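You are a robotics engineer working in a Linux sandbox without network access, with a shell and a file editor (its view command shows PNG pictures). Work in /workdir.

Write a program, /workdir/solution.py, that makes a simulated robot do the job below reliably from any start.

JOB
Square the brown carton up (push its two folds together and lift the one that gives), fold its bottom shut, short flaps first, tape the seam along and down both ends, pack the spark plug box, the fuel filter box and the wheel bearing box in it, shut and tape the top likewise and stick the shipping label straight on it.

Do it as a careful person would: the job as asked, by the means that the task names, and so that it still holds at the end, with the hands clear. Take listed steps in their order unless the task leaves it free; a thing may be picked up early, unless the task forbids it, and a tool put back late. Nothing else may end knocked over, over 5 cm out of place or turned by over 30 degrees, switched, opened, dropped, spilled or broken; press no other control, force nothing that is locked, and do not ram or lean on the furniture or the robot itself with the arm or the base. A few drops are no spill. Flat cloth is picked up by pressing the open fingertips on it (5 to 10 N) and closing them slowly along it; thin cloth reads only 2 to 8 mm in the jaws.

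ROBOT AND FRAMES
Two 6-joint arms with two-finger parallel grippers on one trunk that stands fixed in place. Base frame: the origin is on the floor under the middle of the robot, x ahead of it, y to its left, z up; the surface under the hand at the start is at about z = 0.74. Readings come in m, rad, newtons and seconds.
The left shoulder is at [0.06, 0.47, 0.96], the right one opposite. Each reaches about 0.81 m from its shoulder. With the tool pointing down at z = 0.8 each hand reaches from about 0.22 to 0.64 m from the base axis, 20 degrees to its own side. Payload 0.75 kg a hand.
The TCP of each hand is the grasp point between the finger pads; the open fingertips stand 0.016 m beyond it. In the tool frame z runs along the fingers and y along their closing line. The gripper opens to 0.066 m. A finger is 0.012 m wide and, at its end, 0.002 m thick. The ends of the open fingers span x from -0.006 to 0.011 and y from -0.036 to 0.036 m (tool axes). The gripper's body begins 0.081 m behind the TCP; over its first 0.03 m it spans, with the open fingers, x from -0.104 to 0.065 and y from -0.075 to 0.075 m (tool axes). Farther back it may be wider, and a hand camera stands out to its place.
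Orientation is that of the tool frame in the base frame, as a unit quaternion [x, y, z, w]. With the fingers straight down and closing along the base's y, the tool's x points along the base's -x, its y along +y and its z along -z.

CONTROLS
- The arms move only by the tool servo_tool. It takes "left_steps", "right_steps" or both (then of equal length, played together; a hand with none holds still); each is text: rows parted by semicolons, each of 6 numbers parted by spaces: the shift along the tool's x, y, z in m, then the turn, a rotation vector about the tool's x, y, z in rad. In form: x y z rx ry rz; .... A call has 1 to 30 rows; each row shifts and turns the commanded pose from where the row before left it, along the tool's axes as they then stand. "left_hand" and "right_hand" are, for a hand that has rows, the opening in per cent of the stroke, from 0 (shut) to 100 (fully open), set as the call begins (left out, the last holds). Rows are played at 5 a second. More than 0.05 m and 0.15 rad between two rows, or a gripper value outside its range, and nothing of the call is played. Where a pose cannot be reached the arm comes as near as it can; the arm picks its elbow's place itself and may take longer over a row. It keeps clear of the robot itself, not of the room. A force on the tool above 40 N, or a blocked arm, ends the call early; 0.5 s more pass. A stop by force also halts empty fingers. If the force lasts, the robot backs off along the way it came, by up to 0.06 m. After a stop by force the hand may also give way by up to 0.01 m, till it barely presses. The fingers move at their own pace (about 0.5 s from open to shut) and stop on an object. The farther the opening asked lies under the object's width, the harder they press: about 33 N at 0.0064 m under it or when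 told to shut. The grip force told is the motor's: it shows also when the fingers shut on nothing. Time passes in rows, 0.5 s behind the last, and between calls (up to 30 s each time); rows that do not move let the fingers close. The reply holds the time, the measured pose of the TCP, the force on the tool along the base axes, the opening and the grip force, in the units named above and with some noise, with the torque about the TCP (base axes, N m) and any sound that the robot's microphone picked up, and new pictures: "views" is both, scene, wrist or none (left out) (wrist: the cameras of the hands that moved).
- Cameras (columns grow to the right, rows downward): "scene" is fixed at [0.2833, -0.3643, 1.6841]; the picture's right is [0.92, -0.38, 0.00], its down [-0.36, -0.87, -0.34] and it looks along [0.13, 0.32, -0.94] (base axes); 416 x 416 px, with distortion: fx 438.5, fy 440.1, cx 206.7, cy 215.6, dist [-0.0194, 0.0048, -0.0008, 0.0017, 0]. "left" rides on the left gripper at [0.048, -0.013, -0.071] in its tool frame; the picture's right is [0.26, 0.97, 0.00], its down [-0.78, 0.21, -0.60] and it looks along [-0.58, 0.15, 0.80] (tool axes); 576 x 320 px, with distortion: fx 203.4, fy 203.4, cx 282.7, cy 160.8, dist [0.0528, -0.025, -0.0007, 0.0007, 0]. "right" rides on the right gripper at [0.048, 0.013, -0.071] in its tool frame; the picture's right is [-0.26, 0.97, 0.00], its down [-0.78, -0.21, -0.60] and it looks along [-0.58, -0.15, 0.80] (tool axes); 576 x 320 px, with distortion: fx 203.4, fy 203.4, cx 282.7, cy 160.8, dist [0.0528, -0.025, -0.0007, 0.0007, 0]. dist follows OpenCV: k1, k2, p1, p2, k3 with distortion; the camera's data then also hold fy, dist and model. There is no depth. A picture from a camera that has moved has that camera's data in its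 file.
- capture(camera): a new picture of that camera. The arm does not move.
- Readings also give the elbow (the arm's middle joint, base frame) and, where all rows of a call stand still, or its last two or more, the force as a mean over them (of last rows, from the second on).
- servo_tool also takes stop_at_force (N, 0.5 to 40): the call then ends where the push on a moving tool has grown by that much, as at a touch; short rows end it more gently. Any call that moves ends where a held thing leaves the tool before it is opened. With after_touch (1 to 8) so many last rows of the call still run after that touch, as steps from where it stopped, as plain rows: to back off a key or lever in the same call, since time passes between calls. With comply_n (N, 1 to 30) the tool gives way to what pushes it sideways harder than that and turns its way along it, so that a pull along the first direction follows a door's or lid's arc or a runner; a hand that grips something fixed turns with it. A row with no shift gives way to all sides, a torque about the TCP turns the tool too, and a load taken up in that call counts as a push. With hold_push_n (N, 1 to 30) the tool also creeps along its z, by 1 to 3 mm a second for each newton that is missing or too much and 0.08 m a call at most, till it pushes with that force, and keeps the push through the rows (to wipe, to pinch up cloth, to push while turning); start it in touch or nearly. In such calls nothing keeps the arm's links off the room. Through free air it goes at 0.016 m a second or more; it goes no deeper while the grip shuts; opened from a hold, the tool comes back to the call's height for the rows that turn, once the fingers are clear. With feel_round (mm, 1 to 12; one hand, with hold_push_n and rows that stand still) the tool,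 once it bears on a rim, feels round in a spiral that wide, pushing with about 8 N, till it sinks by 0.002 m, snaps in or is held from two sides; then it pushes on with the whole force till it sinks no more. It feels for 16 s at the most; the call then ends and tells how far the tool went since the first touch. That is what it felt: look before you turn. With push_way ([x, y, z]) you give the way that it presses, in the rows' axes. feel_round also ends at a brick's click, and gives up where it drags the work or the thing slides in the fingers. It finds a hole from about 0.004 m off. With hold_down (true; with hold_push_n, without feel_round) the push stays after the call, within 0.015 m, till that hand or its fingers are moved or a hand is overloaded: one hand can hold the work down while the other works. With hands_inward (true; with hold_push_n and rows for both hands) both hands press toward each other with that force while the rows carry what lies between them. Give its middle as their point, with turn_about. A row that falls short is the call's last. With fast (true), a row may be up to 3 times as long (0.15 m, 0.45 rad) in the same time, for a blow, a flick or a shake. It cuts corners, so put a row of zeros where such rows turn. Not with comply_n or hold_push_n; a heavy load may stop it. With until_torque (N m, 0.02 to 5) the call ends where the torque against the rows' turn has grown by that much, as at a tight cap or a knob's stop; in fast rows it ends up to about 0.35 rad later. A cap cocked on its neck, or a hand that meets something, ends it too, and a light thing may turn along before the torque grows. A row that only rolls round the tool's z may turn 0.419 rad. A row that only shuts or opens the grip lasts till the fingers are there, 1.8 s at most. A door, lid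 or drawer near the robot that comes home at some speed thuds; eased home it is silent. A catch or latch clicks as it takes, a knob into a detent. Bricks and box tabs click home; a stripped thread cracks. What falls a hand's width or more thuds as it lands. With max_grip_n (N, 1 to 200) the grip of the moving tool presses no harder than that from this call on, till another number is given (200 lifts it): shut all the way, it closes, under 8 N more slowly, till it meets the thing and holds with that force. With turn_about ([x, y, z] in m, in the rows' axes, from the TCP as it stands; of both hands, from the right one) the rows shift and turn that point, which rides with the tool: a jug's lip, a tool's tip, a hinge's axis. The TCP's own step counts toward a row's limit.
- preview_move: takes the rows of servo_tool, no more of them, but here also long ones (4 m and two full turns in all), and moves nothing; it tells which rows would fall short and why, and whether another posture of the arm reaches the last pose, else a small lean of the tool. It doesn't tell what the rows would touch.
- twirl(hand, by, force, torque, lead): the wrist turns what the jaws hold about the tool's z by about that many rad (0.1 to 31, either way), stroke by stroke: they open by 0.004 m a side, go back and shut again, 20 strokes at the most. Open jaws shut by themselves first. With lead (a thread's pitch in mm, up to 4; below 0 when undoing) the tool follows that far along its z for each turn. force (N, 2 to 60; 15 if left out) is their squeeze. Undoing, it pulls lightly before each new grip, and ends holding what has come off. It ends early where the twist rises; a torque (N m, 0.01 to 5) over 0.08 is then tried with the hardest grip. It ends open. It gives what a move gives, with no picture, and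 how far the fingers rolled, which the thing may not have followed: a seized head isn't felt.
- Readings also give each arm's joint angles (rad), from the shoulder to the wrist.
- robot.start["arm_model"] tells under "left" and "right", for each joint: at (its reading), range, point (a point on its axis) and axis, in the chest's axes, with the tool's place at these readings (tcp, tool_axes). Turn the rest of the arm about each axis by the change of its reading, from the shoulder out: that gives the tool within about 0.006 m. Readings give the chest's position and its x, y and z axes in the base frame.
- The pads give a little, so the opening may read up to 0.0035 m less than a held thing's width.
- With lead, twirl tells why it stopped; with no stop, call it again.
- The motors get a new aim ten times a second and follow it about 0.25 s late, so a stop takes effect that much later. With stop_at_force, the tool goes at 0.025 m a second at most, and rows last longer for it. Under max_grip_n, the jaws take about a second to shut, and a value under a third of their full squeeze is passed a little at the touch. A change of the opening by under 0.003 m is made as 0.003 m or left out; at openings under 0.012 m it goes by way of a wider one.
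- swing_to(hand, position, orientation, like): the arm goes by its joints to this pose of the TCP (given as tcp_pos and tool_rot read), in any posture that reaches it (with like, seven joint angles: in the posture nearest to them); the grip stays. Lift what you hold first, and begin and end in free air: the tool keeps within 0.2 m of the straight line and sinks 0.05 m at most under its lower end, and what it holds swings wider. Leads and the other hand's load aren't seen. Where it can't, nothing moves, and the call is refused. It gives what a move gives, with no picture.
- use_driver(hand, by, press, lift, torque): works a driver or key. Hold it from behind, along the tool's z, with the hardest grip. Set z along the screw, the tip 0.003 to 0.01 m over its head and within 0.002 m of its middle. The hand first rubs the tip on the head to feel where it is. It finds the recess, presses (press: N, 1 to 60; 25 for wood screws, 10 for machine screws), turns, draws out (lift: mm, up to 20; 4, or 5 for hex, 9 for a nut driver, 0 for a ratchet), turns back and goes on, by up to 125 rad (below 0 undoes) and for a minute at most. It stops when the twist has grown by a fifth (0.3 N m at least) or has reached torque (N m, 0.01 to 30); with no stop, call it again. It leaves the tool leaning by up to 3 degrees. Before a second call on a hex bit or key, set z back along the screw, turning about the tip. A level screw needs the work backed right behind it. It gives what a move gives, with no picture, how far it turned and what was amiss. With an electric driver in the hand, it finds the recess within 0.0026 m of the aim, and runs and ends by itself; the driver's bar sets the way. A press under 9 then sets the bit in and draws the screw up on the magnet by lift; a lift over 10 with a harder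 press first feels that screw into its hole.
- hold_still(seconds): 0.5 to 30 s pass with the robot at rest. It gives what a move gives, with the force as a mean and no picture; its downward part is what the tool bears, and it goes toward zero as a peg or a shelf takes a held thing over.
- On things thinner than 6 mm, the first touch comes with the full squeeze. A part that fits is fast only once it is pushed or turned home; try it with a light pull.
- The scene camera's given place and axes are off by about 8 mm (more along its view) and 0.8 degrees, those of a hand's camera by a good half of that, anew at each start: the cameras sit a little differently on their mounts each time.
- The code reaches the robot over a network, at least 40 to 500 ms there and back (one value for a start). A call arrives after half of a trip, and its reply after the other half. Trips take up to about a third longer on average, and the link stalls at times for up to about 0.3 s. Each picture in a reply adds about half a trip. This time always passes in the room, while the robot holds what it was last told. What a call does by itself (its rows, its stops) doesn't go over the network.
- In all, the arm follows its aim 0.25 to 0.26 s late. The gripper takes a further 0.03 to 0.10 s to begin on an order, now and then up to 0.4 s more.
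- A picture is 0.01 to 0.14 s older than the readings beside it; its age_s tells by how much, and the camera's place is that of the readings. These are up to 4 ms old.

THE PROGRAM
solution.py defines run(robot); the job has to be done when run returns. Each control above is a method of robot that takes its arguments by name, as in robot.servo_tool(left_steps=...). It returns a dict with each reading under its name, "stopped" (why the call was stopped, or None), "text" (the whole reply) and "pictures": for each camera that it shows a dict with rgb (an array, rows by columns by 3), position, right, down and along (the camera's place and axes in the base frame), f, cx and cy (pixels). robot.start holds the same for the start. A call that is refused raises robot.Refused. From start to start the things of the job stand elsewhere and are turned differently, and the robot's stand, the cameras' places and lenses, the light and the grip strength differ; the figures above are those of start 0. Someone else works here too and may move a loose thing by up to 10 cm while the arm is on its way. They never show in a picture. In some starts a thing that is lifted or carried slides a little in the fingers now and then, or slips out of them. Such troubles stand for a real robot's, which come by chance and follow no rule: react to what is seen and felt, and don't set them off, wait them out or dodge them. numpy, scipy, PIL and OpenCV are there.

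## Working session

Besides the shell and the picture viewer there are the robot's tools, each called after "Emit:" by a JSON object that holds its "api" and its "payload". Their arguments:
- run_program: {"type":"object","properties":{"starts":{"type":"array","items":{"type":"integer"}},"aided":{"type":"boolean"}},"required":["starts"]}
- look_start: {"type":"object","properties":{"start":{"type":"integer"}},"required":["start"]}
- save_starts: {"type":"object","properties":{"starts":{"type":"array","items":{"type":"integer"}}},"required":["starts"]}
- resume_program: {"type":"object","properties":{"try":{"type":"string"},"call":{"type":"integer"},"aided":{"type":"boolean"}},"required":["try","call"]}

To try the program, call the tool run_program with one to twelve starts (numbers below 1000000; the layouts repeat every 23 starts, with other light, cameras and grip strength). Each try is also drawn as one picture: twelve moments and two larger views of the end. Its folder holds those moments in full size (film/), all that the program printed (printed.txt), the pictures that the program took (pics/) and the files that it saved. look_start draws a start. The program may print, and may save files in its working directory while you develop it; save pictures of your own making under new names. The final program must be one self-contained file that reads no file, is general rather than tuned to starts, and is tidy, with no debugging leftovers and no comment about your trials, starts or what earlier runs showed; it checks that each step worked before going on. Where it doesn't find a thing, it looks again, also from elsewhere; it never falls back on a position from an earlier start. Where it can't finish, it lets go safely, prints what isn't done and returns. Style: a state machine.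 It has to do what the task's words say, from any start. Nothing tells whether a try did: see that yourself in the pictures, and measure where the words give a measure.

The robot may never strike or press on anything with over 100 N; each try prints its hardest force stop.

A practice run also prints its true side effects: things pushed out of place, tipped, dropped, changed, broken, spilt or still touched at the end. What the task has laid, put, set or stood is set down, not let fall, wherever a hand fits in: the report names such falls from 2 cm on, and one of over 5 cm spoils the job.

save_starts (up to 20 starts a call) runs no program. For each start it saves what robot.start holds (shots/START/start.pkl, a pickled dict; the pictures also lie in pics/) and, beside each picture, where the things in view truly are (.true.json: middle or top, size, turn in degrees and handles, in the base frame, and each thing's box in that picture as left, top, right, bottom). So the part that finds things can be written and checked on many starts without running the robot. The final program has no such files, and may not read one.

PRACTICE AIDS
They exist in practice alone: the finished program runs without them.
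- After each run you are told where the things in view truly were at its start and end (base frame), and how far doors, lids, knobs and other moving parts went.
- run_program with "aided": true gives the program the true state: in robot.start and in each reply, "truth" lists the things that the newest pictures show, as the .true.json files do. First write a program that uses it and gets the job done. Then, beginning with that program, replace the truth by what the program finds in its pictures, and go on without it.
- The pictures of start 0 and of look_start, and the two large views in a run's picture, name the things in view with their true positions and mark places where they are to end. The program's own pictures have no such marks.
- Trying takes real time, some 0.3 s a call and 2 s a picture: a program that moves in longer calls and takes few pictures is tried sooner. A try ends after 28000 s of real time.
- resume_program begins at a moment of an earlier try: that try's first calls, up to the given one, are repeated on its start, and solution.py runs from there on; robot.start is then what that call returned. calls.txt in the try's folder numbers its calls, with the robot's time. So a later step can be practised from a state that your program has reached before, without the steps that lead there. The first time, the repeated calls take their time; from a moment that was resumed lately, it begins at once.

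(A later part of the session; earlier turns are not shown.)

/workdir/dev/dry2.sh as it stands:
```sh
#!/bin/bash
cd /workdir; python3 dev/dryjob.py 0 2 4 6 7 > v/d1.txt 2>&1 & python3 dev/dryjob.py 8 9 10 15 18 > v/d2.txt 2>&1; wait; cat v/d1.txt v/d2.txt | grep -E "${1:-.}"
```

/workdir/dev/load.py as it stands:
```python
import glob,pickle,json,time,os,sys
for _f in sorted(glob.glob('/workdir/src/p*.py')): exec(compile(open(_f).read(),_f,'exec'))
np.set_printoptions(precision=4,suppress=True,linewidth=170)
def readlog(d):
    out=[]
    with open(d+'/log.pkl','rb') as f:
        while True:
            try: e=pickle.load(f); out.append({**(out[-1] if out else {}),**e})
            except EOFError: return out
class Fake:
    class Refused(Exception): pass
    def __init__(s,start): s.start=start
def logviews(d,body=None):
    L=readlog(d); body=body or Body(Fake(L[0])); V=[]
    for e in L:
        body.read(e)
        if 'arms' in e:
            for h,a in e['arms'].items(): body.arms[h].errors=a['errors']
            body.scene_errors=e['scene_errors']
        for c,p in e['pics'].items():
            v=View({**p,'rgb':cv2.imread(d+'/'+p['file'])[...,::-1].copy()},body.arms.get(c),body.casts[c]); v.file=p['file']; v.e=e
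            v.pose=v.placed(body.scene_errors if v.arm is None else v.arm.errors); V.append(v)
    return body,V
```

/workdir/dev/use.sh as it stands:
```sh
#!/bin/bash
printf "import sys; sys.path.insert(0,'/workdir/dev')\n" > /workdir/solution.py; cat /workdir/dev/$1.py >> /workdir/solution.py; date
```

```bash
cd /workdir; cat src/p5_cell.py src/p4_things.py; cat dev/devjob.py; cat dev/f7.py
```

```text
# ---------------------------------------------------------------- free moves and looks

EYES_FAR = ((-0.10, 0.26, 0.22), (0.06, 0.27, 0.22), (-0.2, 0.14, 0.25))
EYES_NEAR = ((-0.07, -0.03, 0.17), (0.03, -0.08, 0.18), (-0.12, 0.06, 0.24))


class Cell(Body):
    """The robot with a model of what stands round it. It plans free moves and keeps track of things."""

    MARGIN = 0.02

    def __init__(self, robot):
        super().__init__(robot)
        self.both = (self.left, self.right)
        self.table = block("table", flat(0.7, 0, 0, TABLE - 0.1), (0.9, 1.6, 0.1))
        self.things = [self.table, block("stand", flat(0, 0, 0, TABLE), (0.34, 1.4, 0.095))]
        self.things += [block("shoulder", Pose(arm.shoulder - (0.03, 0, 0.13)), (0.17, 0.17, 0.2)) for arm in self.both]

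    def obstacles(self, *spared):
        return [solid for thing in self.things if thing not in spared and not thing.hold for solid in thing.solids]

    @staticmethod
    def clearance(arm, postures, solids, width=None):
        """Distance between the arm and the nearest solid, in each posture."""
        bulks = [arm.bulk(q, width) for q in postures]
        points, radii = np.array([bulk[0] for bulk in bulks]), bulks[0][1]
        least = np.full(len(points), 0.1)
        for solid in solids:
            near = (solid.distance(points[:, ::7]) - radii[::7]).min(1) < least + 0.06
            if near.any():
                least[near] = np.minimum(least[near], (solid.distance(points[near]) - radii).min(1))
        return least

    def apart(self, postures):
        """Distance between the two arms in each row; postures maps the arms that move to as many rows."""
        count = len(next(iter(postures.values())))
        gaps = []
        for pair in zip(*(postures.get(arm, [arm.goal] * count) for arm in self.both)):
            (a, ra), (b, rb) = (arm.bulk(q) for arm, q in zip(self.both, pair))
            gaps.append((cdist(a, b) - ra[:, None] - rb).min() if a[:, 1].min() - b[:, 1].max() < 0.1 else 0.1)
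        return np.array(gaps)

    def route(self, arm, goal, alone):
        """Postures that lead the arm to the goal through free air, or None. Alone, it also avoids the other arm."""
        solids = self.obstacles()

        def free(postures):
            gaps = self.clearance(arm, postures, solids)
            return np.minimum(gaps, self.apart({arm: postures}) - 0.015) if alone else gaps

        def ways_out(q):
            pose, wrist = arm.fk(q), 1 if q[4] > 0 else -1
            home = unit((arm.shoulder - pose.p) * (1, 1, 0))
            poses = [pose.back(0.07)] + [pose.shifted(up * Z + out * home) for up, out in
                                         ((0.07, 0), (0.05, 0.07), (0.13, 0.03), (0.12, 0.12), (0.2, 0.08))]
            return [[]] + [[arm.ik(p, wrist)] for p in poses if arm.room(p, wrist) > 0.03]

        needed = min(self.MARGIN, *(free([arm.goal, goal]) - 0.002))
        checked = {}

        def passable(a, b):
            key = a.tobytes() + b.tobytes()
            if key not in checked:
                count = 2 + int(max(abs(b - a).max() / 0.15, abs(b - a)[:3].max() / 0.04))
                checked[key] = free(np.linspace(a, b, count)).min() >= needed
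            return checked[key]

        middles = ([], [REST], [np.r_[REST[:3], goal[3:]]], [np.r_[REST[:3], arm.goal[3:]], np.r_[REST[:3], goal[3:]]])
        routes = [[arm.goal, *a, *m, *b, goal] for a in ways_out(arm.goal) for m in middles for b in ways_out(goal)]
        routes.sort(key=lambda stops: (abs(np.diff(stops, axis=0)) * (3, 3, 3, 1, 1, 1)).max(1).sum() + 0.1 * len(stops))
        return next((stops[1:] for stops in routes if all(map(passable, stops, stops[1:]))), None)

    def travel(self, goals, **options):
        """Brings arms to postures through free air, together where they keep clear of each other."""
        routes = {arm: self.route(arm, q, len(goals) == 1) for arm, q in goals.items()}
        if None in routes.values():
            raise Trouble("no free way was found for an arm")
        if len(goals) > 1:
            gaps = self.apart(self.paced(routes))
            if gaps.min() < min(0.035, gaps[0] - 0.003, gaps[-1] - 0.003):
                self.travel({self.left: REST})
                for arm in (self.right, self.left):
                    self.travel({arm: goals[arm]}, **{k: v for k, v in options.items() if k.startswith(arm.name)})
                return
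        self.sweep(routes, **options)
        for arm, q in goals.items():
            if abs(arm.q - q).max() > 0.2:
                self.swing(arm, q)

    @staticmethod
    def take(arm, thing, hold):
        arm.held, thing.hold = thing, hold

    @staticmethod
    def leave(arm, place):
        arm.held.pose, arm.held.hold = place, None
        arm.held, arm.load, arm.probe = None, Arm.load, Arm.probe

    def anchor(self, *arms):
        for arm in arms:
            arm.drift = np.zeros(6)
            self.swing(arm, arm.goal)

    def vantage(self, arm, eye, target, other):
        """The nearest free posture that puts the hand's camera at the eye and the target above its fingers, or None.

        If the other arm is about to move, other maps it to its goal.
        """
        postures = []
        for roll, wrist in itertools.product(np.arange(0, 360, 20) * DEG, (1, -1)):
            pose = Pose(eye, aim(target - eye, vec(1, 0.01, 0.02)) @ rz(roll) @ rx(-0.25)) @ arm.seat.inv()
            if arm.room(pose, wrist) > 0.15:
                postures.append(arm.ik(pose, wrist))
        postures.sort(key=lambda q: abs(q - arm.goal).max())
        solids = self.obstacles()
        return next((q for q in postures if self.clearance(arm, [q], solids)[0] > 0.035
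                     and self.apart({a: [goal] for a, goal in {**other, arm: q}.items()})[0] > 0.045), None)

    def views(self, *arms):
        """Pictures from the scene camera and from these hands."""
        return [self.look(camera) for camera in ["scene"] + [arm.name for arm in arms]]

    def look_at(self, target, offset, arms):
        """Pictures of a place; the offset tells where the left camera stands from it, and is mirrored for the right."""
        goals = {}
        for arm in arms:
            q = self.vantage(arm, target + np.multiply(offset, (1, arm.side, 1)), target, goals)
            if q is not None:
                goals[arm] = q
        if goals:
            self.travel(goals)
        return self.views(*goals)

    def fit(self, thing, views):
        """Fits a thing to the views and tells whether they show it there. If not, it stays as it was thought to be."""
        before = thing.pose, thing.shape
        share, count = refine(thing, views, self.obstacles(thing, self.table), thing.spread, Pose(thing.pose.p))
        if count >= 25 and share > 0.45:
            return True
        thing.pose, thing.shape = before
        return False

    def gauge(self, arm, spread):
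        """Looks how the thing in a hand sits between the fingers."""
        thing = arm.held
        thing.pose = arm.pose @ thing.hold
        refine(thing, [self.look(arm.name)], [], spread, arm.pose.back(-0.01), 12.0)
        thing.hold = arm.pose.inv() @ thing.pose

    def spot(self, thing, views, reach, swing):
        """Searches the views for a thing, round the place where it was thought to be."""
        before = thing.pose
        seek(thing, views, reach, swing)
        if self.fit(thing, views):
            return True
        thing.pose = before
        return False

    def find(self, thing, arms, reach=0.13, swing=0.7):
        """Looks at a thing, from one side after the other until it is found. Returns the views that show it."""
        for offset in EYES_FAR if thing.step > 0.006 else EYES_NEAR:
            views = self.look_at(thing.middle, offset, arms)
            if self.fit(thing, views) or self.spot(thing, views, reach, swing):
                return views
        raise Trouble(f"the {thing.name} was not found")

    def approach(self, thing, poses, wrist, watch=(), **options):
        """Brings hands to poses that hang on where a thing is, and follows it if it has been moved meanwhile.

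        The cameras of the hands that watch are used as well.
        """
        for _ in range(4):
            goals = {arm: arm.posture(pose, wrist) for arm, pose in poses().items()}
            self.travel(goals, **options)
            self.anchor(*goals)
            self.settle(*goals)
            before = thing.pose
            if not self.fit(thing, self.views(*goals, *watch)):
                self.find(thing, watch or list(goals))
            elif np.less(before.gap(thing.pose), (0.008, 0.08)).all():
                return
        raise Trouble(f"the {thing.name} is not where it was seen")


# ---------------------------------------------------------------- the things of the job

CARD = (TAN, ORANGE, WHITE)
END, SIDE, SHEET = 0.1115, 0.077, 0.00175        # middles of the carton's end and side walls; half the card's thickness
SHORT_HINGE, LONG_HINGE, FLAP = 0.0465, 0.0505, 0.075
LID = LONG_HINGE + SHEET                         # outer face of the shut long flaps
NEAR, FAR, LEFT, RIGHT = range(1, 5)             # where the upper flaps' angles stand in the carton's shape


class Carton(Thing):
    """The squared carton: x runs along the seam, z toward the end that is being worked on.

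    Its shape is the shear, then the inward angles of the four upper and of the four lower flaps.
    """

    def __init__(self, pose):
        super().__init__("carton", None, pose, 0.008)
        self.shape = np.zeros(9)

    def parts(self, shape):
        shear = shape[0]
        across = SIDE * (rz(shear) @ Y)
        walls = ((-END * X, math.pi + shear, SIDE, SHORT_HINGE), (END * X, shear, SIDE, SHORT_HINGE),
                 (across, math.pi / 2, END, LONG_HINGE), (-across, -math.pi / 2, END, LONG_HINGE))
        walls = [(Pose(middle, rz(yaw)), width, hinge) for middle, yaw, width, hinge in walls]
        parts = [Solid(wall, (SHEET, width + SHEET, hinge), CARD) for wall, width, hinge in walls]
        for up, angles in ((1, shape[1:5]), (-1, shape[5:])):
            for (wall, width, hinge), angle in zip(walls, angles):
                frame = wall @ Pose(up * hinge * Z, ry(-up * angle)) @ Pose(up * FLAP / 2 * Z)
                parts.append(Solid(frame, (SHEET, width - 0.0045, FLAP / 2), CARD))
        return parts

    def stood(self, place, pitch):
        """Its pose when it is tipped about its y by the pitch and just touches the table at the place."""
        R = place.R @ ry(pitch * DEG)
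        depth = -min((part.points(1.0) @ R[2]).min() for part in self.parts(self.shape))
        return Pose((*place.p[:2], TABLE + depth), R)


def make_tube(crease):
    """The opened carton as it springs back while it lies on an end wall that starts from this crease."""
    rise = 74 * DEG
    tube = Carton(crease @ Pose(END * (rx(rise) @ Y) - SIDE * Y + SHEET * Z, rx(rise - 90 * DEG) @ ry(-90 * DEG)))
    tube.shape[0] = rise - 90 * DEG
    return tube


def make_flat_carton(place):
    return Thing("flat carton", [Solid(Pose(0.0055 * Z), (0.1245, 0.1825, 0.004), CARD)], flat(*place, TABLE), 0.012)


def make_box(name, size, colours):
    return Thing(name, [Solid(Pose(), vec(*size) / 2, colours)], Pose((0, 0, BOARD_TOP + size[2] / 2)), 0.003)


def make_gun():
    """The tape gun: its frame lies in the roller, x away from the handle, y toward the roll, z along the roller."""
    parts = [Solid(Pose((-0.2295, 0.033, 0)), (0.0645, 0.0103, 0.016), (RED,)),
             Solid(Pose((-0.106, 0.06, 0)), (0.036, 0.036, 0.0245), (RED,), 24),
             Solid(Pose((-0.106, 0.06, 0)), (0.053, 0.053, 0.024), (ORANGE, RED), 24),
             Solid(flat(-0.033, 0.034, -61 * DEG), (0.045, 0.0003, 0.024), (ORANGE, TAN)),
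             Solid(Pose(), (0.012, 0.012, 0.027), sides=12),
             Solid(Pose((-0.124, 0.047, -0.0275)), (0.054, 0.029, 0.0015)),
             Solid(flat(-0.045, 0.028, -32 * DEG, -0.0275), (0.05, 0.016, 0.0015))]
    return Thing("tape gun", parts, Pose((0, 0, BOARD_TOP + 0.029)), 0.004)


def make_label():
    return Thing("label", [Solid(Pose(), (0.057, 0.038, 0.0002), (WHITE,))], Pose((0, 0, BOARD_TOP + 0.075)), 0.005)


def make_leaflet():
    """The leaflet on its stand; its frame lies in its lower edge."""
    sheet = Pose(R=ry(30 * DEG)) @ Pose(0.152 * Z)
    return Thing("leaflet", [Solid(sheet, (0.001, 0.21, 0.152), (WHITE, TAN))], Pose((0, 0, TABLE)), 0.015)


def block(name, place, size):
    """A plain box that stands at the place and only has to be kept clear of."""
    return Thing(name, [Solid(Pose(size[2] / 2 * Z), vec(*size) / 2)], place)
"""Dev(Machine): logs, checkpoints per state (ck_<n>_<state>.pkl), resumes by clock+joints."""
from harness import *
import load
def mm(v): return np.round(np.asarray(v)*1000).astype(int).tolist()
def dg(v): return np.round(np.asarray(v)/DEG).astype(int).tolist()
def true_carton(T):
    g=lambda n:T.get(('brown carton '+n).strip())
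    W={n:vec(*g(n)['centre']) for n in ('','back wall','left wall','right wall') if g(n)}
    fl=' '.join('%s%s%.0f'%(w[2][0].upper(),w[3][0],t['now']) for n,t in sorted(T.items()) for w in [n.split()] if n.endswith('flap') and abs(t['now'])>3)
    if len(W)<3: return 'walls %d %s'%(len(W),fl)
    for a,b,c,d in (('','back wall','left wall','right wall'),('left wall','right wall','','back wall')):
        for a,b in ((a,b),(b,a)):
            if a not in W: W[a]=W[c]+W[d]-W[b]
    c=np.mean(list(W.values()),0); x=W['left wall']-W['right wall']; y=W['']-W['back wall']
    s=math.asin(np.clip(unit(x)@unit(y),-1,1))/DEG
    if abs(unit(x)[2])>0.03 or abs(unit(y)[2])>0.03: fl+=' rise%.0f/%.0f'%(math.asin(unit(x)[2])/DEG,math.asin(unit(y)[2])/DEG)
    if abs(unit(x)[2])<0.5: h=wrap(math.atan2(x[1],x[0]),math.pi)/DEG
    else: h=wrap(math.atan2(y[1],y[0])-math.pi/2,math.pi)/DEG
    return 'TRUE %s h%.1f s%.1f %s'%(mm(c),h,s,fl)
class Dev(Machine):
    STOP=None; RECOVER=False; QUIET=False
    def fit(s,thing,views):
        before=thing.pose; got=[]; real=load.refine
        def spy(*a,**k): r=real(*a,**k); got.append(r); got.append((thing.pose,thing.shape)); return r
        load.refine=spy
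        try: ok=super().fit(thing,views)
        finally: load.refine=real
        if s.state!='take_stock' or not ok:
            (sh,n),(P,S)=got[:2]; d,a=before.gap(P); T=s.robot.fresh; t=''
            if thing.name=='carton': t='%s %s'%(dg(S[:5]),true_carton(T))
            else:
                nm={'flat carton':'brown carton','tape gun':'red tape gun','label':'shipping label'}.get(thing.name,thing.name)
                tt=[v for k,v in T.items() if k.endswith(nm)]
                if tt: t='TRUE %s y%.0f'%(mm(tt[0]['centre']),tt[0]['yaw'])
            say(' %d fit %s %s v%d %.2f/%d d%.0f,%.1f %s h%.1f %s'%(s.robot.n,thing.name[:6],'ok' if ok else 'NO',len(views),sh,n,d*1000,a/DEG,mm(P.p),math.atan2(-P.R[0,1],P.R[1,1])/DEG,t))
        return ok
    def expect(s,arms,within,trouble):
        if max(a.miss for a in arms)>0.55*within:
            say(' %d exp %s: %s'%(s.robot.n,trouble[:22],' '.join('%s%s F%s'%(a.name[0],mm(a.pose.p-a.target.p),np.round(a.force).astype(int).tolist()) for a in arms)))
        super().expect(arms,within,trouble)
    def gauge(s,arm,spread):
        before=arm.held.hold; super().gauge(arm,spread); G=arm.pose@before; t=s.robot.fresh.get('red tape gun')
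        if arm.held is s.gun: tr=gun_off(G,true_gun(t,G)) if t else ''
        else:
            t=[v for k,v in s.robot.fresh.items() if k.endswith(arm.held.name)]
            tr='%s yaw%.0f tilt%.0f'%(mm(G.inv()@vec(*t[0]['centre'])),wrap(t[0]['yaw']*DEG-G.yaw,math.pi/2)/DEG,t[0]['tilt']) if t else ''
        say(' %d gauge'%s.robot.n,gun_off(G,arm.held.pose),dg(arm.held.shape),'TRUE',tr)
    def roll(s,*st,**k):
        super().roll(*st,**k); t=s.robot.fresh.get('red tape gun'); K=s.carton.pose; G=s.left.pose@s.gun.hold
        if t: G=true_gun(t,G)
        k=K.inv()@G; say(' %d roll'%s.robot.n,[round(float(x),3) for x in st[-1]],'T' if t else 'm',mm(k.p),'lean %.0f ax %s'%(math.atan2(-k.R[0,0],-k.R[2,0])/DEG,dg(k.R[[0,2],2])),'r',mm(s.right.pose.p-s.right.target.p))
    TRACE={}
    def errs(s): return ' '.join('%s%s F%s'%(a.name[0],mm(a.pose.p-a.target.p),np.round(a.force).astype(int).tolist()) for a in s.both)
    def follow(s,arms,grip,stations,**o):
        k,cams=s.TRACE.get(grip.__name__,(0,()))
        if not k: return super().follow(arms,grip,stations,**o)
        for i in range(0,len(stations),k):
            super().follow(arms,grip,stations[i:i+k],**o); e=s.errs()
            for c in cams: s.look(c)
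            say(' %d tr'%s.robot.n,[round(float(x),3) for x in stations[i:i+k][-1] if np.isscalar(x)][:3],e,true_carton(s.robot.fresh))
    def checkpoint(s,name=None):
        if 'clock' not in s.robot.last: s.pause(0.5)
        px=s.robot; s.robot=None; e=px.last
        key=(round(e['clock'],2),tuple(np.round(s.left.q,3)),tuple(np.round(s.right.q,3)))
        fn='ck_%03d_%s.pkl'%(px.n,name or s.state); cls=s.__class__; s.__class__=Dev; pickle.dump((s,px.n),open(fn,'wb')); s.robot=px; s.__class__=cls
        with open('ck_index.txt','a') as f: f.write(json.dumps([key[0],key[1]+key[2],fn,px.n])+'\n')
    def step(s):
        if s.STOP and s.STOP(s): say('STOP before',s.state,s.end,'call',s.robot.n,'t%.0f'%s.robot.clock); s.state=None; return
        if s.robot.n: s.checkpoint()
        say('== %s %s call %d t%.0f'%(s.state,s.end,s.robot.n,s.robot.clock))
        super().step()
    def recover(s,trouble):
        say('TROUBLE',s.state,s.end,'call',s.robot.n,trouble,[l.strip().split('/')[-1] for l in traceback.format_exc().splitlines() if '/src/p' in l][1:4])
        if not s.RECOVER:
            for c in ('scene','left','right'): s.look(c)
            say(true_carton(s.robot.fresh)); s.state=None; return
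        super().recover(trouble)
def start(robot,cls=Dev):
    e=robot.start
    if e['clock']<0.5:
        px=Proxy(robot); j=cls(px); px.body=j; return j
    best=None
    for d,line in [(f.split('/')[-2],l) for f in sorted(glob.glob('/workdir/runs/*/ck_index.txt')) for l in open(f)]:
        t,q,fn,n=json.loads(line)
        qq=np.r_[np.delete(e['left_joint angles'],2),np.delete(e['right_joint angles'],2)] if 'left_joint angles' in e else np.array(q)
        miss=abs(t-e['clock'])+100*abs(qq-q).max()
        if best is None or miss<=best[0]: best=(miss,d,fn)
    j,n=pickle.load(open('/workdir/runs/%s/%s'%best[1:],'rb')); j.__class__=cls
    px=Proxy(robot,n); j.robot=px; px.body=j; j.read(e); say('RESUMED',best); return j
def go(robot,stop=None,recover=False,cls=Dev):
    try:
        j=start(robot,cls); cls.STOP=staticmethod(stop) if stop else None; cls.RECOVER=recover
        j.work(); say('END t%.0f wall %.0f calls %d'%(j.robot.clock,time.time()-j.robot.t0,j.robot.n))
    except Exception: say(traceback.format_exc()[-1200:])
def true_gun(t,G):
    from scipy.optimize import least_squares
    def f(x):
        P=G@nudge(x)
        return np.r_[(P@vec(-0.141,0.05,0)-t['centre'])/0.0005,(P@vec(-0.234,0.033,0)-t['handles'][0])/0.0005,(math.acos(P.R[2,2])/DEG-t['tilt'])/0.4,wrap(P.yaw-t['yaw']*DEG)/DEG/0.4*np.hypot(*P.R[:2,0]),x[3:]/0.1]
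    return G@nudge(least_squares(f,np.zeros(6)).x)
def gun_off(G,P):
    D=G.inv()@P; return '%s %s'%(mm(D.p),np.round(rotvec(D.R)/DEG,1).tolist())
from devjob import *
def run(robot): go(robot)
```

```bash
cd /workdir; cat src/p1_core.py
```

```text
import itertools
import math
from collections import Counter
from functools import cached_property, lru_cache

import cv2
import numpy as np
from scipy.interpolate import make_interp_spline
from scipy.spatial.distance import cdist
from scipy.spatial.transform import Rotation

DEG = math.pi / 180
X, Y, Z = np.eye(3)
DOWN = np.diag([-1.0, 1.0, -1.0])
TABLE = 0.74
BOARD_TOP = TABLE + 0.006
TIP = 0.016                      # fingertips beyond the TCP
STROKE = 0.066
UNCLEAR, MAT, TAN, RED, GREEN, BLUE, ORANGE, WHITE = range(8)      # colours; MAT is that of the table


class Trouble(Exception):
    """A step did not work out."""


class Lost(Trouble):
    """What the fingers held has left them."""


# ---------------------------------------------------------------- geometry

def vec(*a):
    return np.array(a, float)


def unit(v):
    v = np.asarray(v, float)
    return v / np.linalg.norm(v)


def wrap(a, period=2 * math.pi):
    return (a + period / 2) % period - period / 2


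def turn(v):
    """Rotation matrix of a rotation vector."""
    return cv2.Rodrigues(np.asarray(v, float).copy())[0]


def rotvec(R):
    return Rotation.from_matrix(R).as_rotvec()


def rx(a):
    c, s = math.cos(a), math.sin(a)
    return np.array([[1, 0, 0], [0, c, -s], [0, s, c]])


def ry(a):
    c, s = math.cos(a), math.sin(a)
    return np.array([[c, 0, s], [0, 1, 0], [-s, 0, c]])


def rz(a):
    c, s = math.cos(a), math.sin(a)
    return np.array([[c, -s, 0], [s, c, 0], [0, 0, 1]])


def aim(z, x):
    """Rotation whose z is given and whose x lies as near to the given one as it can."""
    z = unit(z)
    x = unit(x - z * (z @ x))
    return np.column_stack([x, np.cross(z, x), z])


class Pose:
    def __init__(self, p=(0, 0, 0), R=None):
        self.p = np.array(p, float)
        self.R = np.eye(3) if R is None else np.array(R, float)

    def __matmul__(self, other):
        if isinstance(other, Pose):
            return Pose(self.p + self.R @ other.p, self.R @ other.R)
        return np.asarray(other, float) @ self.R.T + self.p

    def inv(self):
        return Pose(-self.R.T @ self.p, self.R.T)

    def shifted(self, d):
        return Pose(self.p + d, self.R)

    def back(self, d):
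        return self.shifted(-d * self.R[:, 2])

    def toward(self, other, t):
        return Pose(self.p + t * (other.p - self.p), self.R @ turn(t * rotvec(self.R.T @ other.R)))

    def gap(self, other):
        return np.linalg.norm(other.p - self.p), np.linalg.norm(rotvec(self.R.T @ other.R))

    @property
    def yaw(self):
        return math.atan2(self.R[1, 0], self.R[0, 0])


def nudge(v):
    return Pose(v[:3], turn(v[3:6]))


def flat(x, y, yaw, z=0.0):
    return Pose((x, y, z), rz(yaw))


def tip_at(p, R):
    """Pose of the TCP that puts the middle of the fingertips at p."""
    return Pose(p, R).back(TIP)


def lattice(low, high, step=0.02):
    axes = [np.linspace(a, b, math.ceil((b - a) / step) + 1) for a, b in zip(low, high)]
    return np.stack(np.meshgrid(*axes, indexing="ij"), -1).reshape(-1, 3)


def finger_points(width):
    """Points on the edges of both fingers, in the tool frame."""
    return np.array([(x, side * (width / 2 + y), TIP - 0.071 * t)
                     for t in np.linspace(0, 1, 8) for side in (1, -1)
                     for x in (-0.002 - 0.022 * t, 0.010 + 0.02 * t) for y in (0, 0.002 + 0.025 * t)])


HAND_BODY = np.vstack([lattice((-0.03, -0.075, -0.105), (0.03, 0.075, -0.075)),
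                       lattice((0.04, -0.027, -0.09), (0.064, 0.027, -0.066)),
                       lattice((-0.11, -0.022, -0.14), (-0.06, 0.022, -0.09)),
                       lattice((-0.033, -0.033, -0.23), (0.033, 0.033, -0.105), 0.033)])


# ---------------------------------------------------------------- arms

class Arm:
    """Kinematics of one arm, with the errors that the survey finds in its readings."""

    LIMITS = np.array([[-3.054, 3.054], [-1.815, 1.2217], [0.45, 3.106],
                       [-3.054, 3.054], [-1.83, 2.199], [-3.054, 3.054]])
    UPPER, FORE, HAND = vec(0.0596, 0, 0.3), 0.3, 0.1998
    SOFTNESS = vec(0.38, 0.205, 0.17, 0.68, 0.3, 3.5) * DEG        # per N m
    push = np.zeros(3)                                             # force that is to be exerted ...
    probe = TIP * Z                                                # ... by this point of the tool frame
    load = (0.0, np.zeros(3))                                      # mass and centre of what the hand carries

    def __init__(self, name):
        self.name = name
        self.side = 1 if name == "left" else -1
        self.shoulder = vec(0.06, 0.47 * self.side, 0.96)
        self.errors = np.zeros(18)        # joint zeros, place of the base, seat of the camera
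        self.q = self.goal = self.sent = None
        self.width = STROKE
        self.drift = np.zeros(6)          # what the model of sag and friction misses
        self.slack = np.zeros(6)          # side of its friction that each joint rests on
        self.seat = None                  # pose of the hand's camera in the tool frame
        self.held = None                  # the thing in the fingers

    def chain(self, q):
        """Nominal tool pose, and a point and the direction of each joint's axis."""
        s = -self.side
        R0 = rz(s * q[0])
        R1 = R0 @ ry(q[1])
        R2 = R1 @ ry(q[2])
        R3 = R2 @ rz(s * q[3])
        R4 = R3 @ ry(q[4])
        elbow = self.shoulder + R1 @ self.UPPER
        wrist = elbow + R2[:, 2] * self.FORE
        tool = Pose(wrist + R4[:, 2] * self.HAND, R4 @ rz(s * q[5]))
        points = np.array([self.shoulder, self.shoulder, elbow, wrist, wrist, wrist])
        axes = np.array([s * Z, R0[:, 1], R0[:, 1], s * R2[:, 2], R3[:, 1], s * R4[:, 2]])
        return tool, points, axes

    def base(self, errors):
        R = turn(errors[9:12])
        return Pose(self.shoulder + errors[6:9] - R @ self.shoulder, R)

    def fk(self, q, errors=None):
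        errors = self.errors if errors is None else errors
        return self.base(errors) @ self.chain(q + errors[:6])[0]

    @property
    def wrist(self):
        """The way that the wrist is bent: 1 or -1."""
        return 1 if self.goal is None or self.goal[4] > 0 else -1

    def ik(self, pose, wrist=None):
        """Joint readings that put the tool at the pose, or None."""
        q = self.solve(self.base(self.errors).inv() @ pose, wrist or self.wrist)
        return None if q is None else q - self.errors[:6]

    def solve(self, pose, wrist):
        s = -self.side
        w = pose.p - pose.R[:, 2] * self.HAND - self.shoulder
        upper, crook = np.linalg.norm(self.UPPER), math.atan2(self.UPPER[0], self.UPPER[2])
        c = (w @ w - upper ** 2 - self.FORE ** 2) / (2 * upper * self.FORE)
        if abs(c) > 1:
            return None
        bend, swing = math.acos(c), math.atan2(w[1], w[0])
        lean = (math.atan2(math.hypot(w[0], w[1]), w[2]) - crook
                - math.atan2(self.FORE * math.sin(bend), upper + self.FORE * c))
        M = (rz(swing) @ ry(lean + bend + crook)).T @ pose.R
        return vec(s * swing, lean, bend + crook, s * math.atan2(wrist * M[1, 2], wrist * M[0, 2]),
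                   wrist * math.acos(min(1.0, max(-1.0, M[2, 2]))), s * math.atan2(wrist * M[2, 1], -wrist * M[2, 0]))

    def room(self, pose, wrist=None):
        """Angle left before the nearest joint stop or a straight wrist; below 0 if the pose is out of reach."""
        q = self.ik(pose, wrist)
        if q is None:
            return -1.0
        return min(abs(q[4]) - 0.12, *(q - self.LIMITS[:, 0]), *(self.LIMITS[:, 1] - q))

    def posture(self, pose, wrist):
        if self.room(pose, wrist) < 0:
            raise Trouble(f"the {self.name} arm cannot reach {pose.p.round(3)}")
        return self.ik(pose, wrist)

    def bulk(self, q, width=None):
        """Points on the hand and its load, then on the axis of the forearm, with the radius at each."""
        tool, joints, _ = self.chain(q + self.errors[:6])
        hand = np.vstack([HAND_BODY, finger_points(self.width if width is None else width)]
                         + ([self.held.hold @ self.held.cloud] if self.held else []))
        points = self.base(self.errors) @ np.vstack([tool @ hand, np.linspace(joints[2], joints[3], 10)])
        return points, np.r_[np.zeros(len(hand)), 0.062, 0.058, 0.045, np.full(7, 0.035)]

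    def give(self, q):
        """Sag and friction band of each joint, in rad."""
        tool, points, axes = self.chain(q)
        elbow, wrist = points[2], points[3]
        load = np.zeros(6)
        for mass, centre, borne in ((0.8, 0.3 * self.shoulder + 0.7 * elbow, 2),
                                    (0.73, 0.38 * elbow + 0.62 * wrist, 3),
                                    (0.72, wrist + tool.R @ vec(-0.01, 0, 0.069), 6)):
            moments = np.cross(centre - points[:borne], -9.81 * mass * Z)
            load[:borne] += (moments * axes[:borne]).sum(1)
        sag = vec(0, 0.205, 0.103, 0.8, 0.7, 0) * DEG * load
        for point, force in ((self.probe, self.push), (self.load[1], 9.81 * self.load[0] * Z)):
            moments = -(np.cross(tool @ point - points, force) * axes).sum(1)
            sag, load = sag + self.SOFTNESS * moments, load + moments
        return sag, vec(0.18, 0.68 + 0.07 * abs(load[1]) + 0.05 * max(0, load[1] - 8), 0.5, 0.17, 0.3, 0.27) * DEG

    def command(self, q):
        """Nominal pose to ask for, so that the joints come to rest at q."""
        self.slack = np.clip(self.slack + (q - self.goal) / (0.25 * DEG), -1, 1)
        self.goal = q
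        sag, band = self.give(q)
        return self.chain(q - sag + band * self.slack + self.drift)[0]

    @property
    def pose(self):
        return self.fk(self.q)

    @property
    def target(self):
        return self.fk(self.goal)

    @property
    def miss(self):
        return self.pose.gap(self.target)[0]


# ---------------------------------------------------------------- cameras

class View:
    """One picture with the pose of its camera."""

    def __init__(self, picture, arm=None, cast=(0, 0, 0)):
        self.rgb = np.asarray(picture["rgb"])
        self.cast = cast                  # of brightness, red against green and green against blue, as logarithms
        self.focal = vec(picture["f"], picture.get("fy", picture["f"]))
        self.centre = vec(picture["cx"], picture["cy"])
        self.dist = np.asarray(picture.get("dist", np.zeros(5)), float)
        u, _, v = np.linalg.svd(np.column_stack([picture[k] for k in ("right", "down", "along")]))
        self.told = self.pose = Pose(picture["position"], u @ v)
        self.arm = arm
        if arm is not None:
            self.q, self.width = arm.q.copy(), arm.width
            self.seat = arm.seat = arm.chain(self.q)[0].inv() @ self.told

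    def placed(self, errors):
        if self.arm is None:
            return self.told @ nudge(errors)
        return self.arm.fk(self.q, errors) @ self.seat @ nudge(errors[12:])

    def project(self, points):
        """Pixels of the points; those behind or far beside the camera land outside the picture."""
        local = (np.asarray(points, float).reshape(-1, 3) - self.pose.p) @ self.pose.R
        x, y = (local[:, :2] / np.maximum(local[:, 2:], 1e-4)).T
        r2 = np.minimum(x * x + y * y, 3.0)
        k1, k2, p1, p2, k3 = self.dist
        gain = 1 + r2 * (k1 + r2 * (k2 + r2 * k3))
        uv = np.column_stack([x * gain + 2 * p1 * x * y + p2 * (r2 + 2 * x * x),
                              y * gain + 2 * p2 * x * y + p1 * (r2 + 2 * y * y)])
        uv[local[:, 2] < 0.005] = -1e4
        return np.clip(uv * self.focal + self.centre, -1e4, 1e4)

    def sights(self, uv):
        """Unit rays through the pixels, in the camera's frame."""
        K = np.array([[self.focal[0], 0, self.centre[0]], [0, self.focal[1], self.centre[1]], [0, 0, 1]])
        n = cv2.undistortPoints(np.asarray(uv, float).reshape(-1, 1, 2), K, self.dist).reshape(-1, 2)
        rays = np.column_stack([n, np.ones(len(n))])
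        return rays / np.linalg.norm(rays, axis=1, keepdims=True)

    def on_level(self, uv, z):
        rays = self.sights(uv) @ self.pose.R.T
        return self.pose.p + rays * ((z - self.pose.p[2]) / rays[:, 2:])

    def shows(self, uv, margin=3):
        return ((uv > margin) & (uv < vec(*self.rgb.shape[1::-1]) - margin)).all(-1)

    @cached_property
    def smooth(self):
        return cv2.GaussianBlur(self.rgb.astype(np.float32), (0, 0), 1.0) + 4

    @property
    def tints(self):
        """Logarithms of the brightness and of the ratios of red to green and of green to blue."""
        r, g, b = np.moveaxis(np.log(self.smooth), 2, 0)
        return np.stack([g, r - g, g - b], -1) - np.float32(self.cast)

    @cached_property
    def colours(self):
        light, rg, gb = np.moveaxis(self.tints, 2, 0)
        tests = {RED: (rg > 0.45) & (rg > gb + 0.25), ORANGE: (rg > 0.15) & (gb > 0.75),
                 GREEN: (rg < -0.33) & (gb > 0.15), BLUE: (rg < -0.15) & (gb < -0.25),
                 TAN: (rg > 0.03) & (gb > 0.15), MAT: (rg < -0.075) & (abs(gb - 0.09) < 0.17) & (light > 3.8),
                 WHITE: (abs(rg) < 0.09) & (abs(gb) < 0.14) & (light > 4.85)}
        return (np.select(list(tests.values()), list(tests)) * (light > 3.4)).astype(np.uint8)

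    @cached_property
    def slopes(self):
        """Slopes of the three colour channels, along the rows and down the columns."""
        return [cv2.Sobel(np.log(self.smooth + 30), cv2.CV_32F, i, 1 - i) / 8 for i in (1, 0)]


def pick(image, uv, how=cv2.INTER_LINEAR):
    """What the image holds at the pixels, which come as rows of pixels."""
    uv = uv.astype(np.float32)
    return cv2.remap(image, uv[..., 0], uv[..., 1], how)


# ---------------------------------------------------------------- motion

class Body:
    """Moves the arms along paths of true tool poses and takes pictures."""

    ROW = 0.2

    def __init__(self, robot):
        self.robot = robot
        self.left, self.right = Arm("left"), Arm("right")
        self.arms = {"left": self.left, "right": self.right}
        self.scene_errors = np.zeros(6)
        self.casts = {camera: np.zeros(3) for camera in ("scene", "left", "right")}
        self.heard = []
        self.read(robot.start)
        for arm in self.arms.values():
            self.reset(arm)

    def read(self, reply):
        for line in reply.get("text", "").splitlines():
            if line.startswith("heard:"):
                self.heard += [sound.strip() for sound in line[6:].split(",")]
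        for name, arm in self.arms.items():
            if name + "_tcp_pos" not in reply:
                continue
            arm.width = float(reply[name + "_grip_width"])
            arm.force = np.array(reply[name + "_ft_force"], float)
            arm.q = np.delete(np.array(reply[name + "_joint angles"], float), 2)
        return reply

    def call(self, control, **arguments):
        try:
            return self.read(getattr(self.robot, control)(**arguments))
        except self.robot.Refused as refusal:
            raise Trouble(f"{control} was refused: {refusal}")

    @staticmethod
    def reset(arm):
        arm.drift, arm.slack, arm.push = np.zeros(6), np.zeros(6), np.zeros(3)
        arm.goal = arm.q.copy()
        arm.sent = arm.command(arm.goal)

    def look(self, camera):
        picture = self.call("capture", camera=camera)
        picture = picture["pictures"][camera] if "pictures" in picture else picture
        view = View(picture, self.arms.get(camera), self.casts[camera])
        view.pose = view.placed(self.scene_errors if view.arm is None else view.arm.errors)
        return view

    def swing(self, arm, q):
        """Goes by the joints, in free air. This also fixes where the commanded pose is."""
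        arm.goal = arm.q.copy()
        asked = arm.command(q)
        try:
            reply = self.call("swing_to", hand=arm.name, position=asked.p.tolist(),
                              orientation=Rotation.from_matrix(asked.R).as_quat().tolist(),
                              like=np.insert(q, 2, 0.0).tolist())
        except Trouble:
            self.reset(arm)
            raise
        arm.sent = asked
        self.check(reply, [arm])

    def check(self, reply, arms):
        if reply.get("stopped"):
            for arm in arms:
                self.reset(arm)
            raise (Lost if "left the tool" in reply["stopped"] else Trouble)(f"the move was stopped: {reply['stopped']}")

    def play(self, joints, push=None, **options):
        """Plays rows of joint readings; joints maps each moving arm to its rows, push to its force at their end or at each."""
        count = len(next(iter(joints.values())))
        ramps = {arm: force if np.ndim(force) == 2 else np.linspace(arm.push, force, count + 1)[1:]
                 for arm, force in (push or {}).items()}
        joints = {**{arm: [arm.goal] * count for arm in ramps}, **joints}
        rows = {arm: [] for arm in joints}
        for n, stations in enumerate(zip(*joints.values())):
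            steps = {}
            for arm, q in zip(joints, stations):
                if arm in ramps:
                    arm.push = ramps[arm][n]
                asked = arm.command(q)
                steps[arm], arm.sent = arm.sent.inv() @ asked, asked
            gaps = np.array([Pose().gap(step) for step in steps.values()])
            parts = max(1, math.ceil((gaps / (0.049, 0.148)).max()))
            for arm, step in steps.items():
                spin = rotvec(step.R) / parts
                rows[arm] += [np.r_[turn(-i * spin) @ step.p / parts, spin] for i in range(parts)]
        for first in range(0, len(next(iter(rows.values()))), 30):
            texts = {arm.name + "_steps": "; ".join(" ".join(f"{v:.6f}" for v in row) for row in part[first:first + 30])
                     for arm, part in rows.items()}
            self.check(self.call("servo_tool", views="none", **texts, **options), joints)

    def move(self, paths, speed=0.12, spin=0.5, push=None, **options):
        """Follows straight lines through the poses; paths maps each moving arm to as many of them."""
        paths = {arm: [path] if isinstance(path, Pose) else list(path) for arm, path in paths.items()}
        joints = {arm: [] for arm in paths}
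        last = {arm: arm.target for arm in paths}
        arrivals = [0]
        for goals in zip(*paths.values()):
            gaps = [last[arm].gap(goal) for arm, goal in zip(paths, goals)]
            count = max(1, *(math.ceil(max(d / speed, a / spin) / self.ROW - 1e-6) for d, a in gaps))
            for arm, goal in zip(paths, goals):
                for i in range(1, count + 1):
                    pose = last[arm].toward(goal, i / count)
                    q = arm.ik(pose)
                    if arm.room(pose) < 0 or abs(q - (joints[arm] or [arm.goal])[-1]).max() > 1.0:
                        raise Trouble(f"the {arm.name} arm cannot follow a path near {pose.p.round(3)}")
                    joints[arm].append(q)
                last[arm] = goal
            arrivals.append(arrivals[-1] + count)
        push = {arm: force if np.ndim(force) == 1 else make_interp_spline(arrivals, [arm.push, *force], 1)(
            np.arange(arrivals[-1]) + 1) for arm, force in (push or {}).items()}
        self.play(joints, push, **options)

    def follow(self, arms, grip, stations, **options):
        """Moves through the poses, and exerts the forces, that grip gives for an arm's side and each station."""
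        plans = {arm: [grip(arm.side, *station) for station in stations] for arm in arms}
        self.move({arm: [pose for pose, _ in plan] for arm, plan in plans.items()},
                  push={arm: [force for _, force in plan] for arm, plan in plans.items()}, **options)

    @staticmethod
    def expect(arms, within, trouble):
        """Checks that the hands have got to where they were sent."""
        if any(arm.miss > within for arm in arms):
            raise Trouble(trouble)

    def pause(self, seconds):
        self.call("hold_still", seconds=seconds)

    def sweep(self, routes, **options):
        """Goes straight through joint space; routes maps each moving arm to the postures it passes."""
        for arm in routes:
            arm.drift = np.zeros(6)
        self.play(self.paced(routes), **options)

    def paced(self, routes):
        """As many rows of joint readings for each arm, from where it is through the postures of its route."""
        timed = {}
        for arm, route in routes.items():
            stops = [arm.goal, *np.reshape(route, (-1, 6))]
            fine = np.vstack([arm.goal] + [np.linspace(a, b, 13)[1:] for a, b in zip(stops, stops[1:])])
            poses = [arm.fk(q) for q in fine]
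            gaps = np.column_stack([[a.gap(b) for a, b in zip(poses, poses[1:])], abs(np.diff(fine, axis=0)).max(1)])
            paces = (0.14, 0.5, 0.9) if arm.held else (0.22, 0.68, 1.2)
            timed[arm] = np.r_[0, np.cumsum((gaps / paces).max(1) + 1e-6)], fine
        count = math.ceil(max(times[-1] for times, _ in timed.values()) / self.ROW)
        return {arm: make_interp_spline(times, fine, 1)(np.linspace(0, times[-1], count + 1)[1:])
                for arm, (times, fine) in timed.items()}

    def settle(self, *arms, within=0.0015, tries=3):
        """Takes up what sag and friction have left, in free air."""
        self.expect(arms, 0.011, "a hand is held up by something")
        for _ in range(tries):
            off = [arm for arm in arms if arm.miss > within]
            if not off:
                return
            for arm in off:
                miss = arm.goal - arm.q
                far = abs(miss) > 0.12 * DEG
                onward = far & (np.sign(miss) * arm.slack > 0.5)
                arm.drift += np.where(onward, 1.0, 0.6 * far) * miss
                arm.slack = np.where(far, np.sign(miss), arm.slack)
            self.play({arm: [arm.goal] for arm in off})

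    def press(self, push, rows=4):
        """Changes the force that the fingertips exert where they are."""
        for arm, force in push.items():
            before, sag = arm.push, arm.give(arm.goal)[0]
            arm.push = force
            arm.slack = np.clip(arm.slack + (sag - arm.give(arm.goal)[0]) / (0.25 * DEG), -1, 1)
            arm.push = before
        self.play({arm: [arm.goal] * rows for arm in push}, push)

    def grip(self, arm, width, force=200):
        """Sets the opening and waits for the fingers."""
        self.play({arm: [arm.goal] * 3}, max_grip_n=force,
                  **{arm.name + "_hand": float(np.clip(100 * width / STROKE, 0, 100))})
```

```bash
cd /workdir; dev/dry2.sh 2>&1 | tail -40
```

```text
fetch_gunb l:room 4(2); l:board -3(4@29); l:tape gu 7(4@19); l:table -4(6@29)
tapeb l:q4 9(6); :apart 14(4@61)
return_gunb l:board 6(2@86); l:room 3(2); l:tape gu -5(6@88)
check_seamb l:room 4(2)
splayt :apart 11(0@219)
fetch_boxt r:spark p 10(2@167); r:board 10(2@174); r:fuel fi 10(0@167); r:wheel b 9(2@167)
packt r:carton -1(2@193); r:bend 37(0); r:table 9(2@193); r:spark p -0(0@197); r:fuel fi -0(6@197); r:wheel b -0(4@197)
fold_shortt :apart 16(6@240)
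fold_longt :apart 15(2@263); r:bend 30(0)
placet l:stand* 8(2@187); l:stand 6(7@187); r:room 7(0)
fetch_gunt l:room 4(2); l:board -3(4@29); l:tape gu 7(4@19); l:table -4(6@29)
tapet :apart 14(6@61)
return_gunt l:board 6(2@86); l:room 3(2); l:tape gu -5(6@88)
check_seamt l:room 4(2)
stick_labelt l:q4 17(7); l:bend 27(4); r:q4 18(7)
finisht l:bend 32(4)
make_roomb l:table 7(7@93); r:table 7(7@89)
8: t734 p122 d0 nip30; 9: t730 p122 d0 nip0; 10: t736 p122 d0 nip0; 15: t752 p128 d1 nip0; 18: t732 p122 d0 nip-10; 
squareb r:board 1(9@121); l:table -0(9@124); r:table 2(10@119); r:wheel b 9(9@119)
splayb :apart 11(8@217)
fold_shortb :apart 16(8@240)
fold_longb :apart 19(15@263)
fetch_gunb l:board -3(8@29); l:tape gu 7(8@19); l:table -4(9@29); l:room 4(18)
tapeb l:q4 11(15); :apart 14(18@61)
return_gunb l:board 6(9@86); l:tape gu -5(9@88); l:room 3(18)
splayt :apart 11(9@219)
fetch_boxt r:spark p 10(9@167); r:board 10(9@174); r:fuel fi 10(9@167); r:wheel b 9(18@167); r:tub 2(10@174)
packt r:carton -1(10@193); r:table 9(9@193); r:spark p -0(18@197); r:fuel fi -0(9@197); r:wheel b -0(10@197); r:bend 39(18); r:carton* 7(10@186); r:tub* 7(10@186)
fold_shortt :apart 16(8@240)
fold_longt :apart 15(18@263); r:bend 33(18)
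placet l:stand* 8(10@187); l:stand 6(9@187)
fetch_gunt l:board -3(8@29); l:tape gu 7(8@19); l:table -4(9@29); l:room 4(18)
tapet :apart 14(8@61)
return_gunt l:board 6(9@86); l:tape gu -5(9@88); l:room 3(18)
stick_labelt l:bend 28(15); l:q4 17(10)
finisht l:bend 33(15)
check_seamb l:room 3(18)
check_seamt l:room 3(18)
make_roomb l:table 7(15@93); r:table 7(15@93)
stand_upt r:label 7(18@179)
```

```bash
cd /workdir; dev/use.sh f7; cat solution.py; cat dev/lg.sh; cat dev/harness.py | head -80
```

```text
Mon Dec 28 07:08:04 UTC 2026
import sys; sys.path.insert(0,'/workdir/dev')
from devjob import *
def run(robot): go(robot)
#!/bin/bash
# dev/lg.sh RUN [grep pattern] [tail n]: logs of all starts of a run (default newest)
r=${1:-$(ls -d /workdir/runs/* | tail -1 | xargs basename | cut -d_ -f1)}
for d in $(ls -d /workdir/runs/${r}* | sort -V); do echo "--- $(basename $d)"; grep -E "${2:-.}" $d/log.txt | tail -${3:-1000} | cut -c1-${W:-200} | sed -E 's/, /,/g'; done
from load import *
import traceback
class Proxy:
    def __init__(s,robot,n=0):
        s._r=robot; s.start=robot.start; s.Refused=robot.Refused; s.n=n; s.truth={}; s.t0=time.time(); s.clock=0; s.body=None; s.take(robot.start,'start',{})
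    def take(s,r,name,kw):
        s.fresh={t['name']:t for t in r.get('truth') or []}; s.truth.update(s.fresh); s.clock=r.get('clock',s.clock); s.last=r
        e={k:v for k,v in r.items() if k!='pictures'}; e.update(call=name,kw=kw,n=s.n,wall=time.time()-s.t0,pics={})
        if s.body: e['arms']={h:dict(goal=a.goal.copy(),errors=a.errors.copy(),sent=a.sent.p.copy(),sentR=a.sent.R.copy(),push=a.push.copy()) for h,a in s.body.arms.items()}; e['scene_errors']=s.body.scene_errors
        for c,p in (r.get('pictures') or {}).items():
            e['pics'][c]={k:v for k,v in p.items() if k!='rgb'}; fn='p%04d_%s.png'%(s.n,c); e['pics'][c]['file']=fn
            cv2.imwrite(fn,p['rgb'][...,::-1])
        with open('log.pkl','ab') as f: pickle.dump(e,f)
        for line in r.get('text','').split('\n'):
            if not line.startswith(('clock','left','right','chest','pictures','truth','taken')) and line.strip(): say('  #%d %s'%(s.n,line[:200]))
        return r
    def __getattr__(s,name):
        def f(**kw):
            r=getattr(s._r,name)(**kw); s.n+=1; return s.take(r,name,kw)
        return f
_log=[]
def say(*a):
    if not _log: _log.append(open('log.txt','w'))
    print(*a,file=_log[0],flush=True)
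class NS: pass
def begin(robot,ck=None):
    if ck is None:
        px=Proxy(robot); body=Body(px); st=NS()
    else:
        body,st,n=pickle.load(open('/workdir/runs/'+ck+'.pkl','rb')); px=Proxy(robot,n); body.robot=px; body.read(robot.start)
    px.body=body; return body,st
def mark(body,st,name):
    px=body.robot; body.robot=None
    pickle.dump((body,st,px.n),open(name+'.pkl','wb')); body.robot=px; say('MARK',name,'call',px.n,'t',px.clock,'wall %.0f'%(time.time()-px.t0))
def rep(body,tag=''):
    px=body.robot; out=[]
    for a in body.arms.values():
        out.append('%s e%s F%s w%.0f'%(a.name[0],np.round((a.pose.p-a.target.p)*1000).astype(int).tolist(),np.round(a.force).astype(int).tolist(),a.width*1000))
    T=px.fresh; c=''
    for n,t in sorted(T.items()):
        if 'now' in t: w=n.split(); c+=' %s%s:%.0f'%(w[2][0].upper(),w[3][0],t['now'])
    if 'brown carton' in T: t=T['brown carton']; c+=' C%s y%.0f t%s'%(t['centre'],t['yaw'],t['tilt'])
    say('%d %s'%(px.n,tag),*out,'|',c)
def snap(body,tag='',*cams):
    V=[body.look(c) for c in cams or ['scene']]; rep(body,tag); return V
def guarded(f):
    def run(robot):
        try: f(robot)
        except Exception: say(traceback.format_exc()[-900:])
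    return run
def peek(b,arm,eye,tgt,low=0.80,keep=None,pitch=-0.3,go=True):
    """put the arm's camera at eye, looking at tgt (a little above the fingers)"""
    if not hasattr(arm,'seat'): arm.seat=b.look(arm.name).seat
    pts=np.vstack([HAND_BODY,finger_points(arm.width)]); best=[]
    for roll in np.arange(0,360,15)*DEG:
        T=Pose(eye,aim(vec(*tgt)-vec(*eye),vec(1,0.01,0.013))@rz(roll)@rx(pitch))@arm.seat.inv(); P=T@pts
        if P[:,2].min()>low and arm.room(T)>0.1 and (keep is None or keep(P)): best.append((abs(arm.ik(T)-arm.goal).max(),roll,T))
    if not best: say('no peek',eye); return None
    T=min(best,key=lambda x:x[0])[2]
    if go: b.sweep({arm:arm.ik(T)}); b.call('hold_still',seconds=0.5); return b.look(arm.name)
    return T
def cpose(b):
    """true pose of the carton from its walls: x from right wall to left wall, z along the tube (toward the top flaps)"""
    T=b.robot.fresh; g=lambda n:T.get('brown carton '+n)
    return {n:vec(*t['centre']) for n in ('left wall','right wall','back wall') for t in [g(n)] if t},{n:vec(*t['axis']) for n in ('left wall','right wall','back wall') for t in [g(n)] if t}
```

Emit:
{"api": "resume_program", "payload": {"try": "095_start0", "call": 432, "aided": true}}

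```text
start 0: the program ran to its end; ended at 879 s after 145 calls; force stops 0; side effects: none; picture: runs/097_start0/film.png
truly, at the start (base frame, m): spark plug box middle [0.336, -0.331, 0.759], turned -89.0 degrees; brown carton inside top [0.417, 0.081, 0.818], turned -82.0 degrees; fuel filter box middle [0.412, -0.354, 0.763], turned -89.0 degrees; wheel bearing box middle [0.414, -0.244, 0.758], turned -89.0 degrees; shipping label middle [0.541, -0.316, 0.821], turned -89.0 degrees; brown carton left bottom flap middle [0.372, 0.11, 0.748], turned to 0.0 degrees (shut 90.0, open 0.0); brown carton front bottom flap middle [0.373, 0.075, 0.742], turned to 0.0 degrees (shut 90.0, open 0.0); spares board middle [0.46, -0.298, 0.743], turned -89.0 degrees; label feeder middle [0.567, -0.316, 0.783], turned -89.0 degrees; brown carton left wall middle [0.456, 0.121, 0.748], turned to 2.0 degrees (shut 90.0, open 0.0); brown carton back bottom flap middle [0.393, -0.074, 0.751], turned to 0.0 degrees (shut 90.0, open 0.0); brown carton back wall middle [0.481, -0.062, 0.751], turned to 178.0 degrees (shut 90.0, open 0.0); brown carton left top flap middle [0.541, 0.132, 0.748], turned to 0.0 degrees (shut 90.0, open 0.0); brown carton front top flap middle [0.549, 0.098, 0.742], turned to 0.0 degrees (shut 90.0, open 0.0); brown carton back top flap middle [0.569, -0.05, 0.751], turned to 0.0 degrees (shut 90.0, open 0.0); red tape gun middle [0.501, 0.325, 0.775], turned 0.0 degrees
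truly, at the end (base frame, m): brown carton middle [0.366, 0.118, 0.792], turned 43.0 degrees; shipping label middle [0.442, 0.041, 0.845], turned -46.0 degrees; red tape gun middle [0.501, 0.329, 0.775], turned 1.0 degrees; tape gun board middle [0.503, 0.324, 0.743], turned -90.0 degrees; spares board middle [0.461, -0.298, 0.743], turned -89.0 degrees
truly, parts that move: brown carton left bottom flap turns from 90 (shut) to 0 (open) degrees: 0 at the start, 0 to 0 on the way, 0 at the end; brown carton front bottom flap turns from 90 (shut) to 0 (open) degrees: 0 at the start, 0 to 90.2 on the way, 90 at the end; brown carton left wall turns from 90 (shut) to 0 (open) degrees: 2 at the start, 2 to 87.6 on the way, 87.5 at the end; brown carton back bottom flap turns from 90 (shut) to 0 (open) degrees: 0 at the start, 0 to 90.3 on the way, 90 at the end; brown carton back wall turns from 90 (shut) to 0 (open) degrees: 178 at the start, 92.4 to 178 on the way, 92.5 at the end; brown carton left top flap turns from 90 (shut) to 0 (open) degrees: 0 at the start, 0 to 152.5 on the way, 90 at the end; brown carton front top flap turns from 90 (shut) to 0 (open) degrees: 0 at the start, -116.4 to 90.3 on the way, 90.2 at the end; brown carton back top flap turns from 90 (shut) to 0 (open) degrees: 0 at the start, -114.4 to 90.3 on the way, 90.3 at the end
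```

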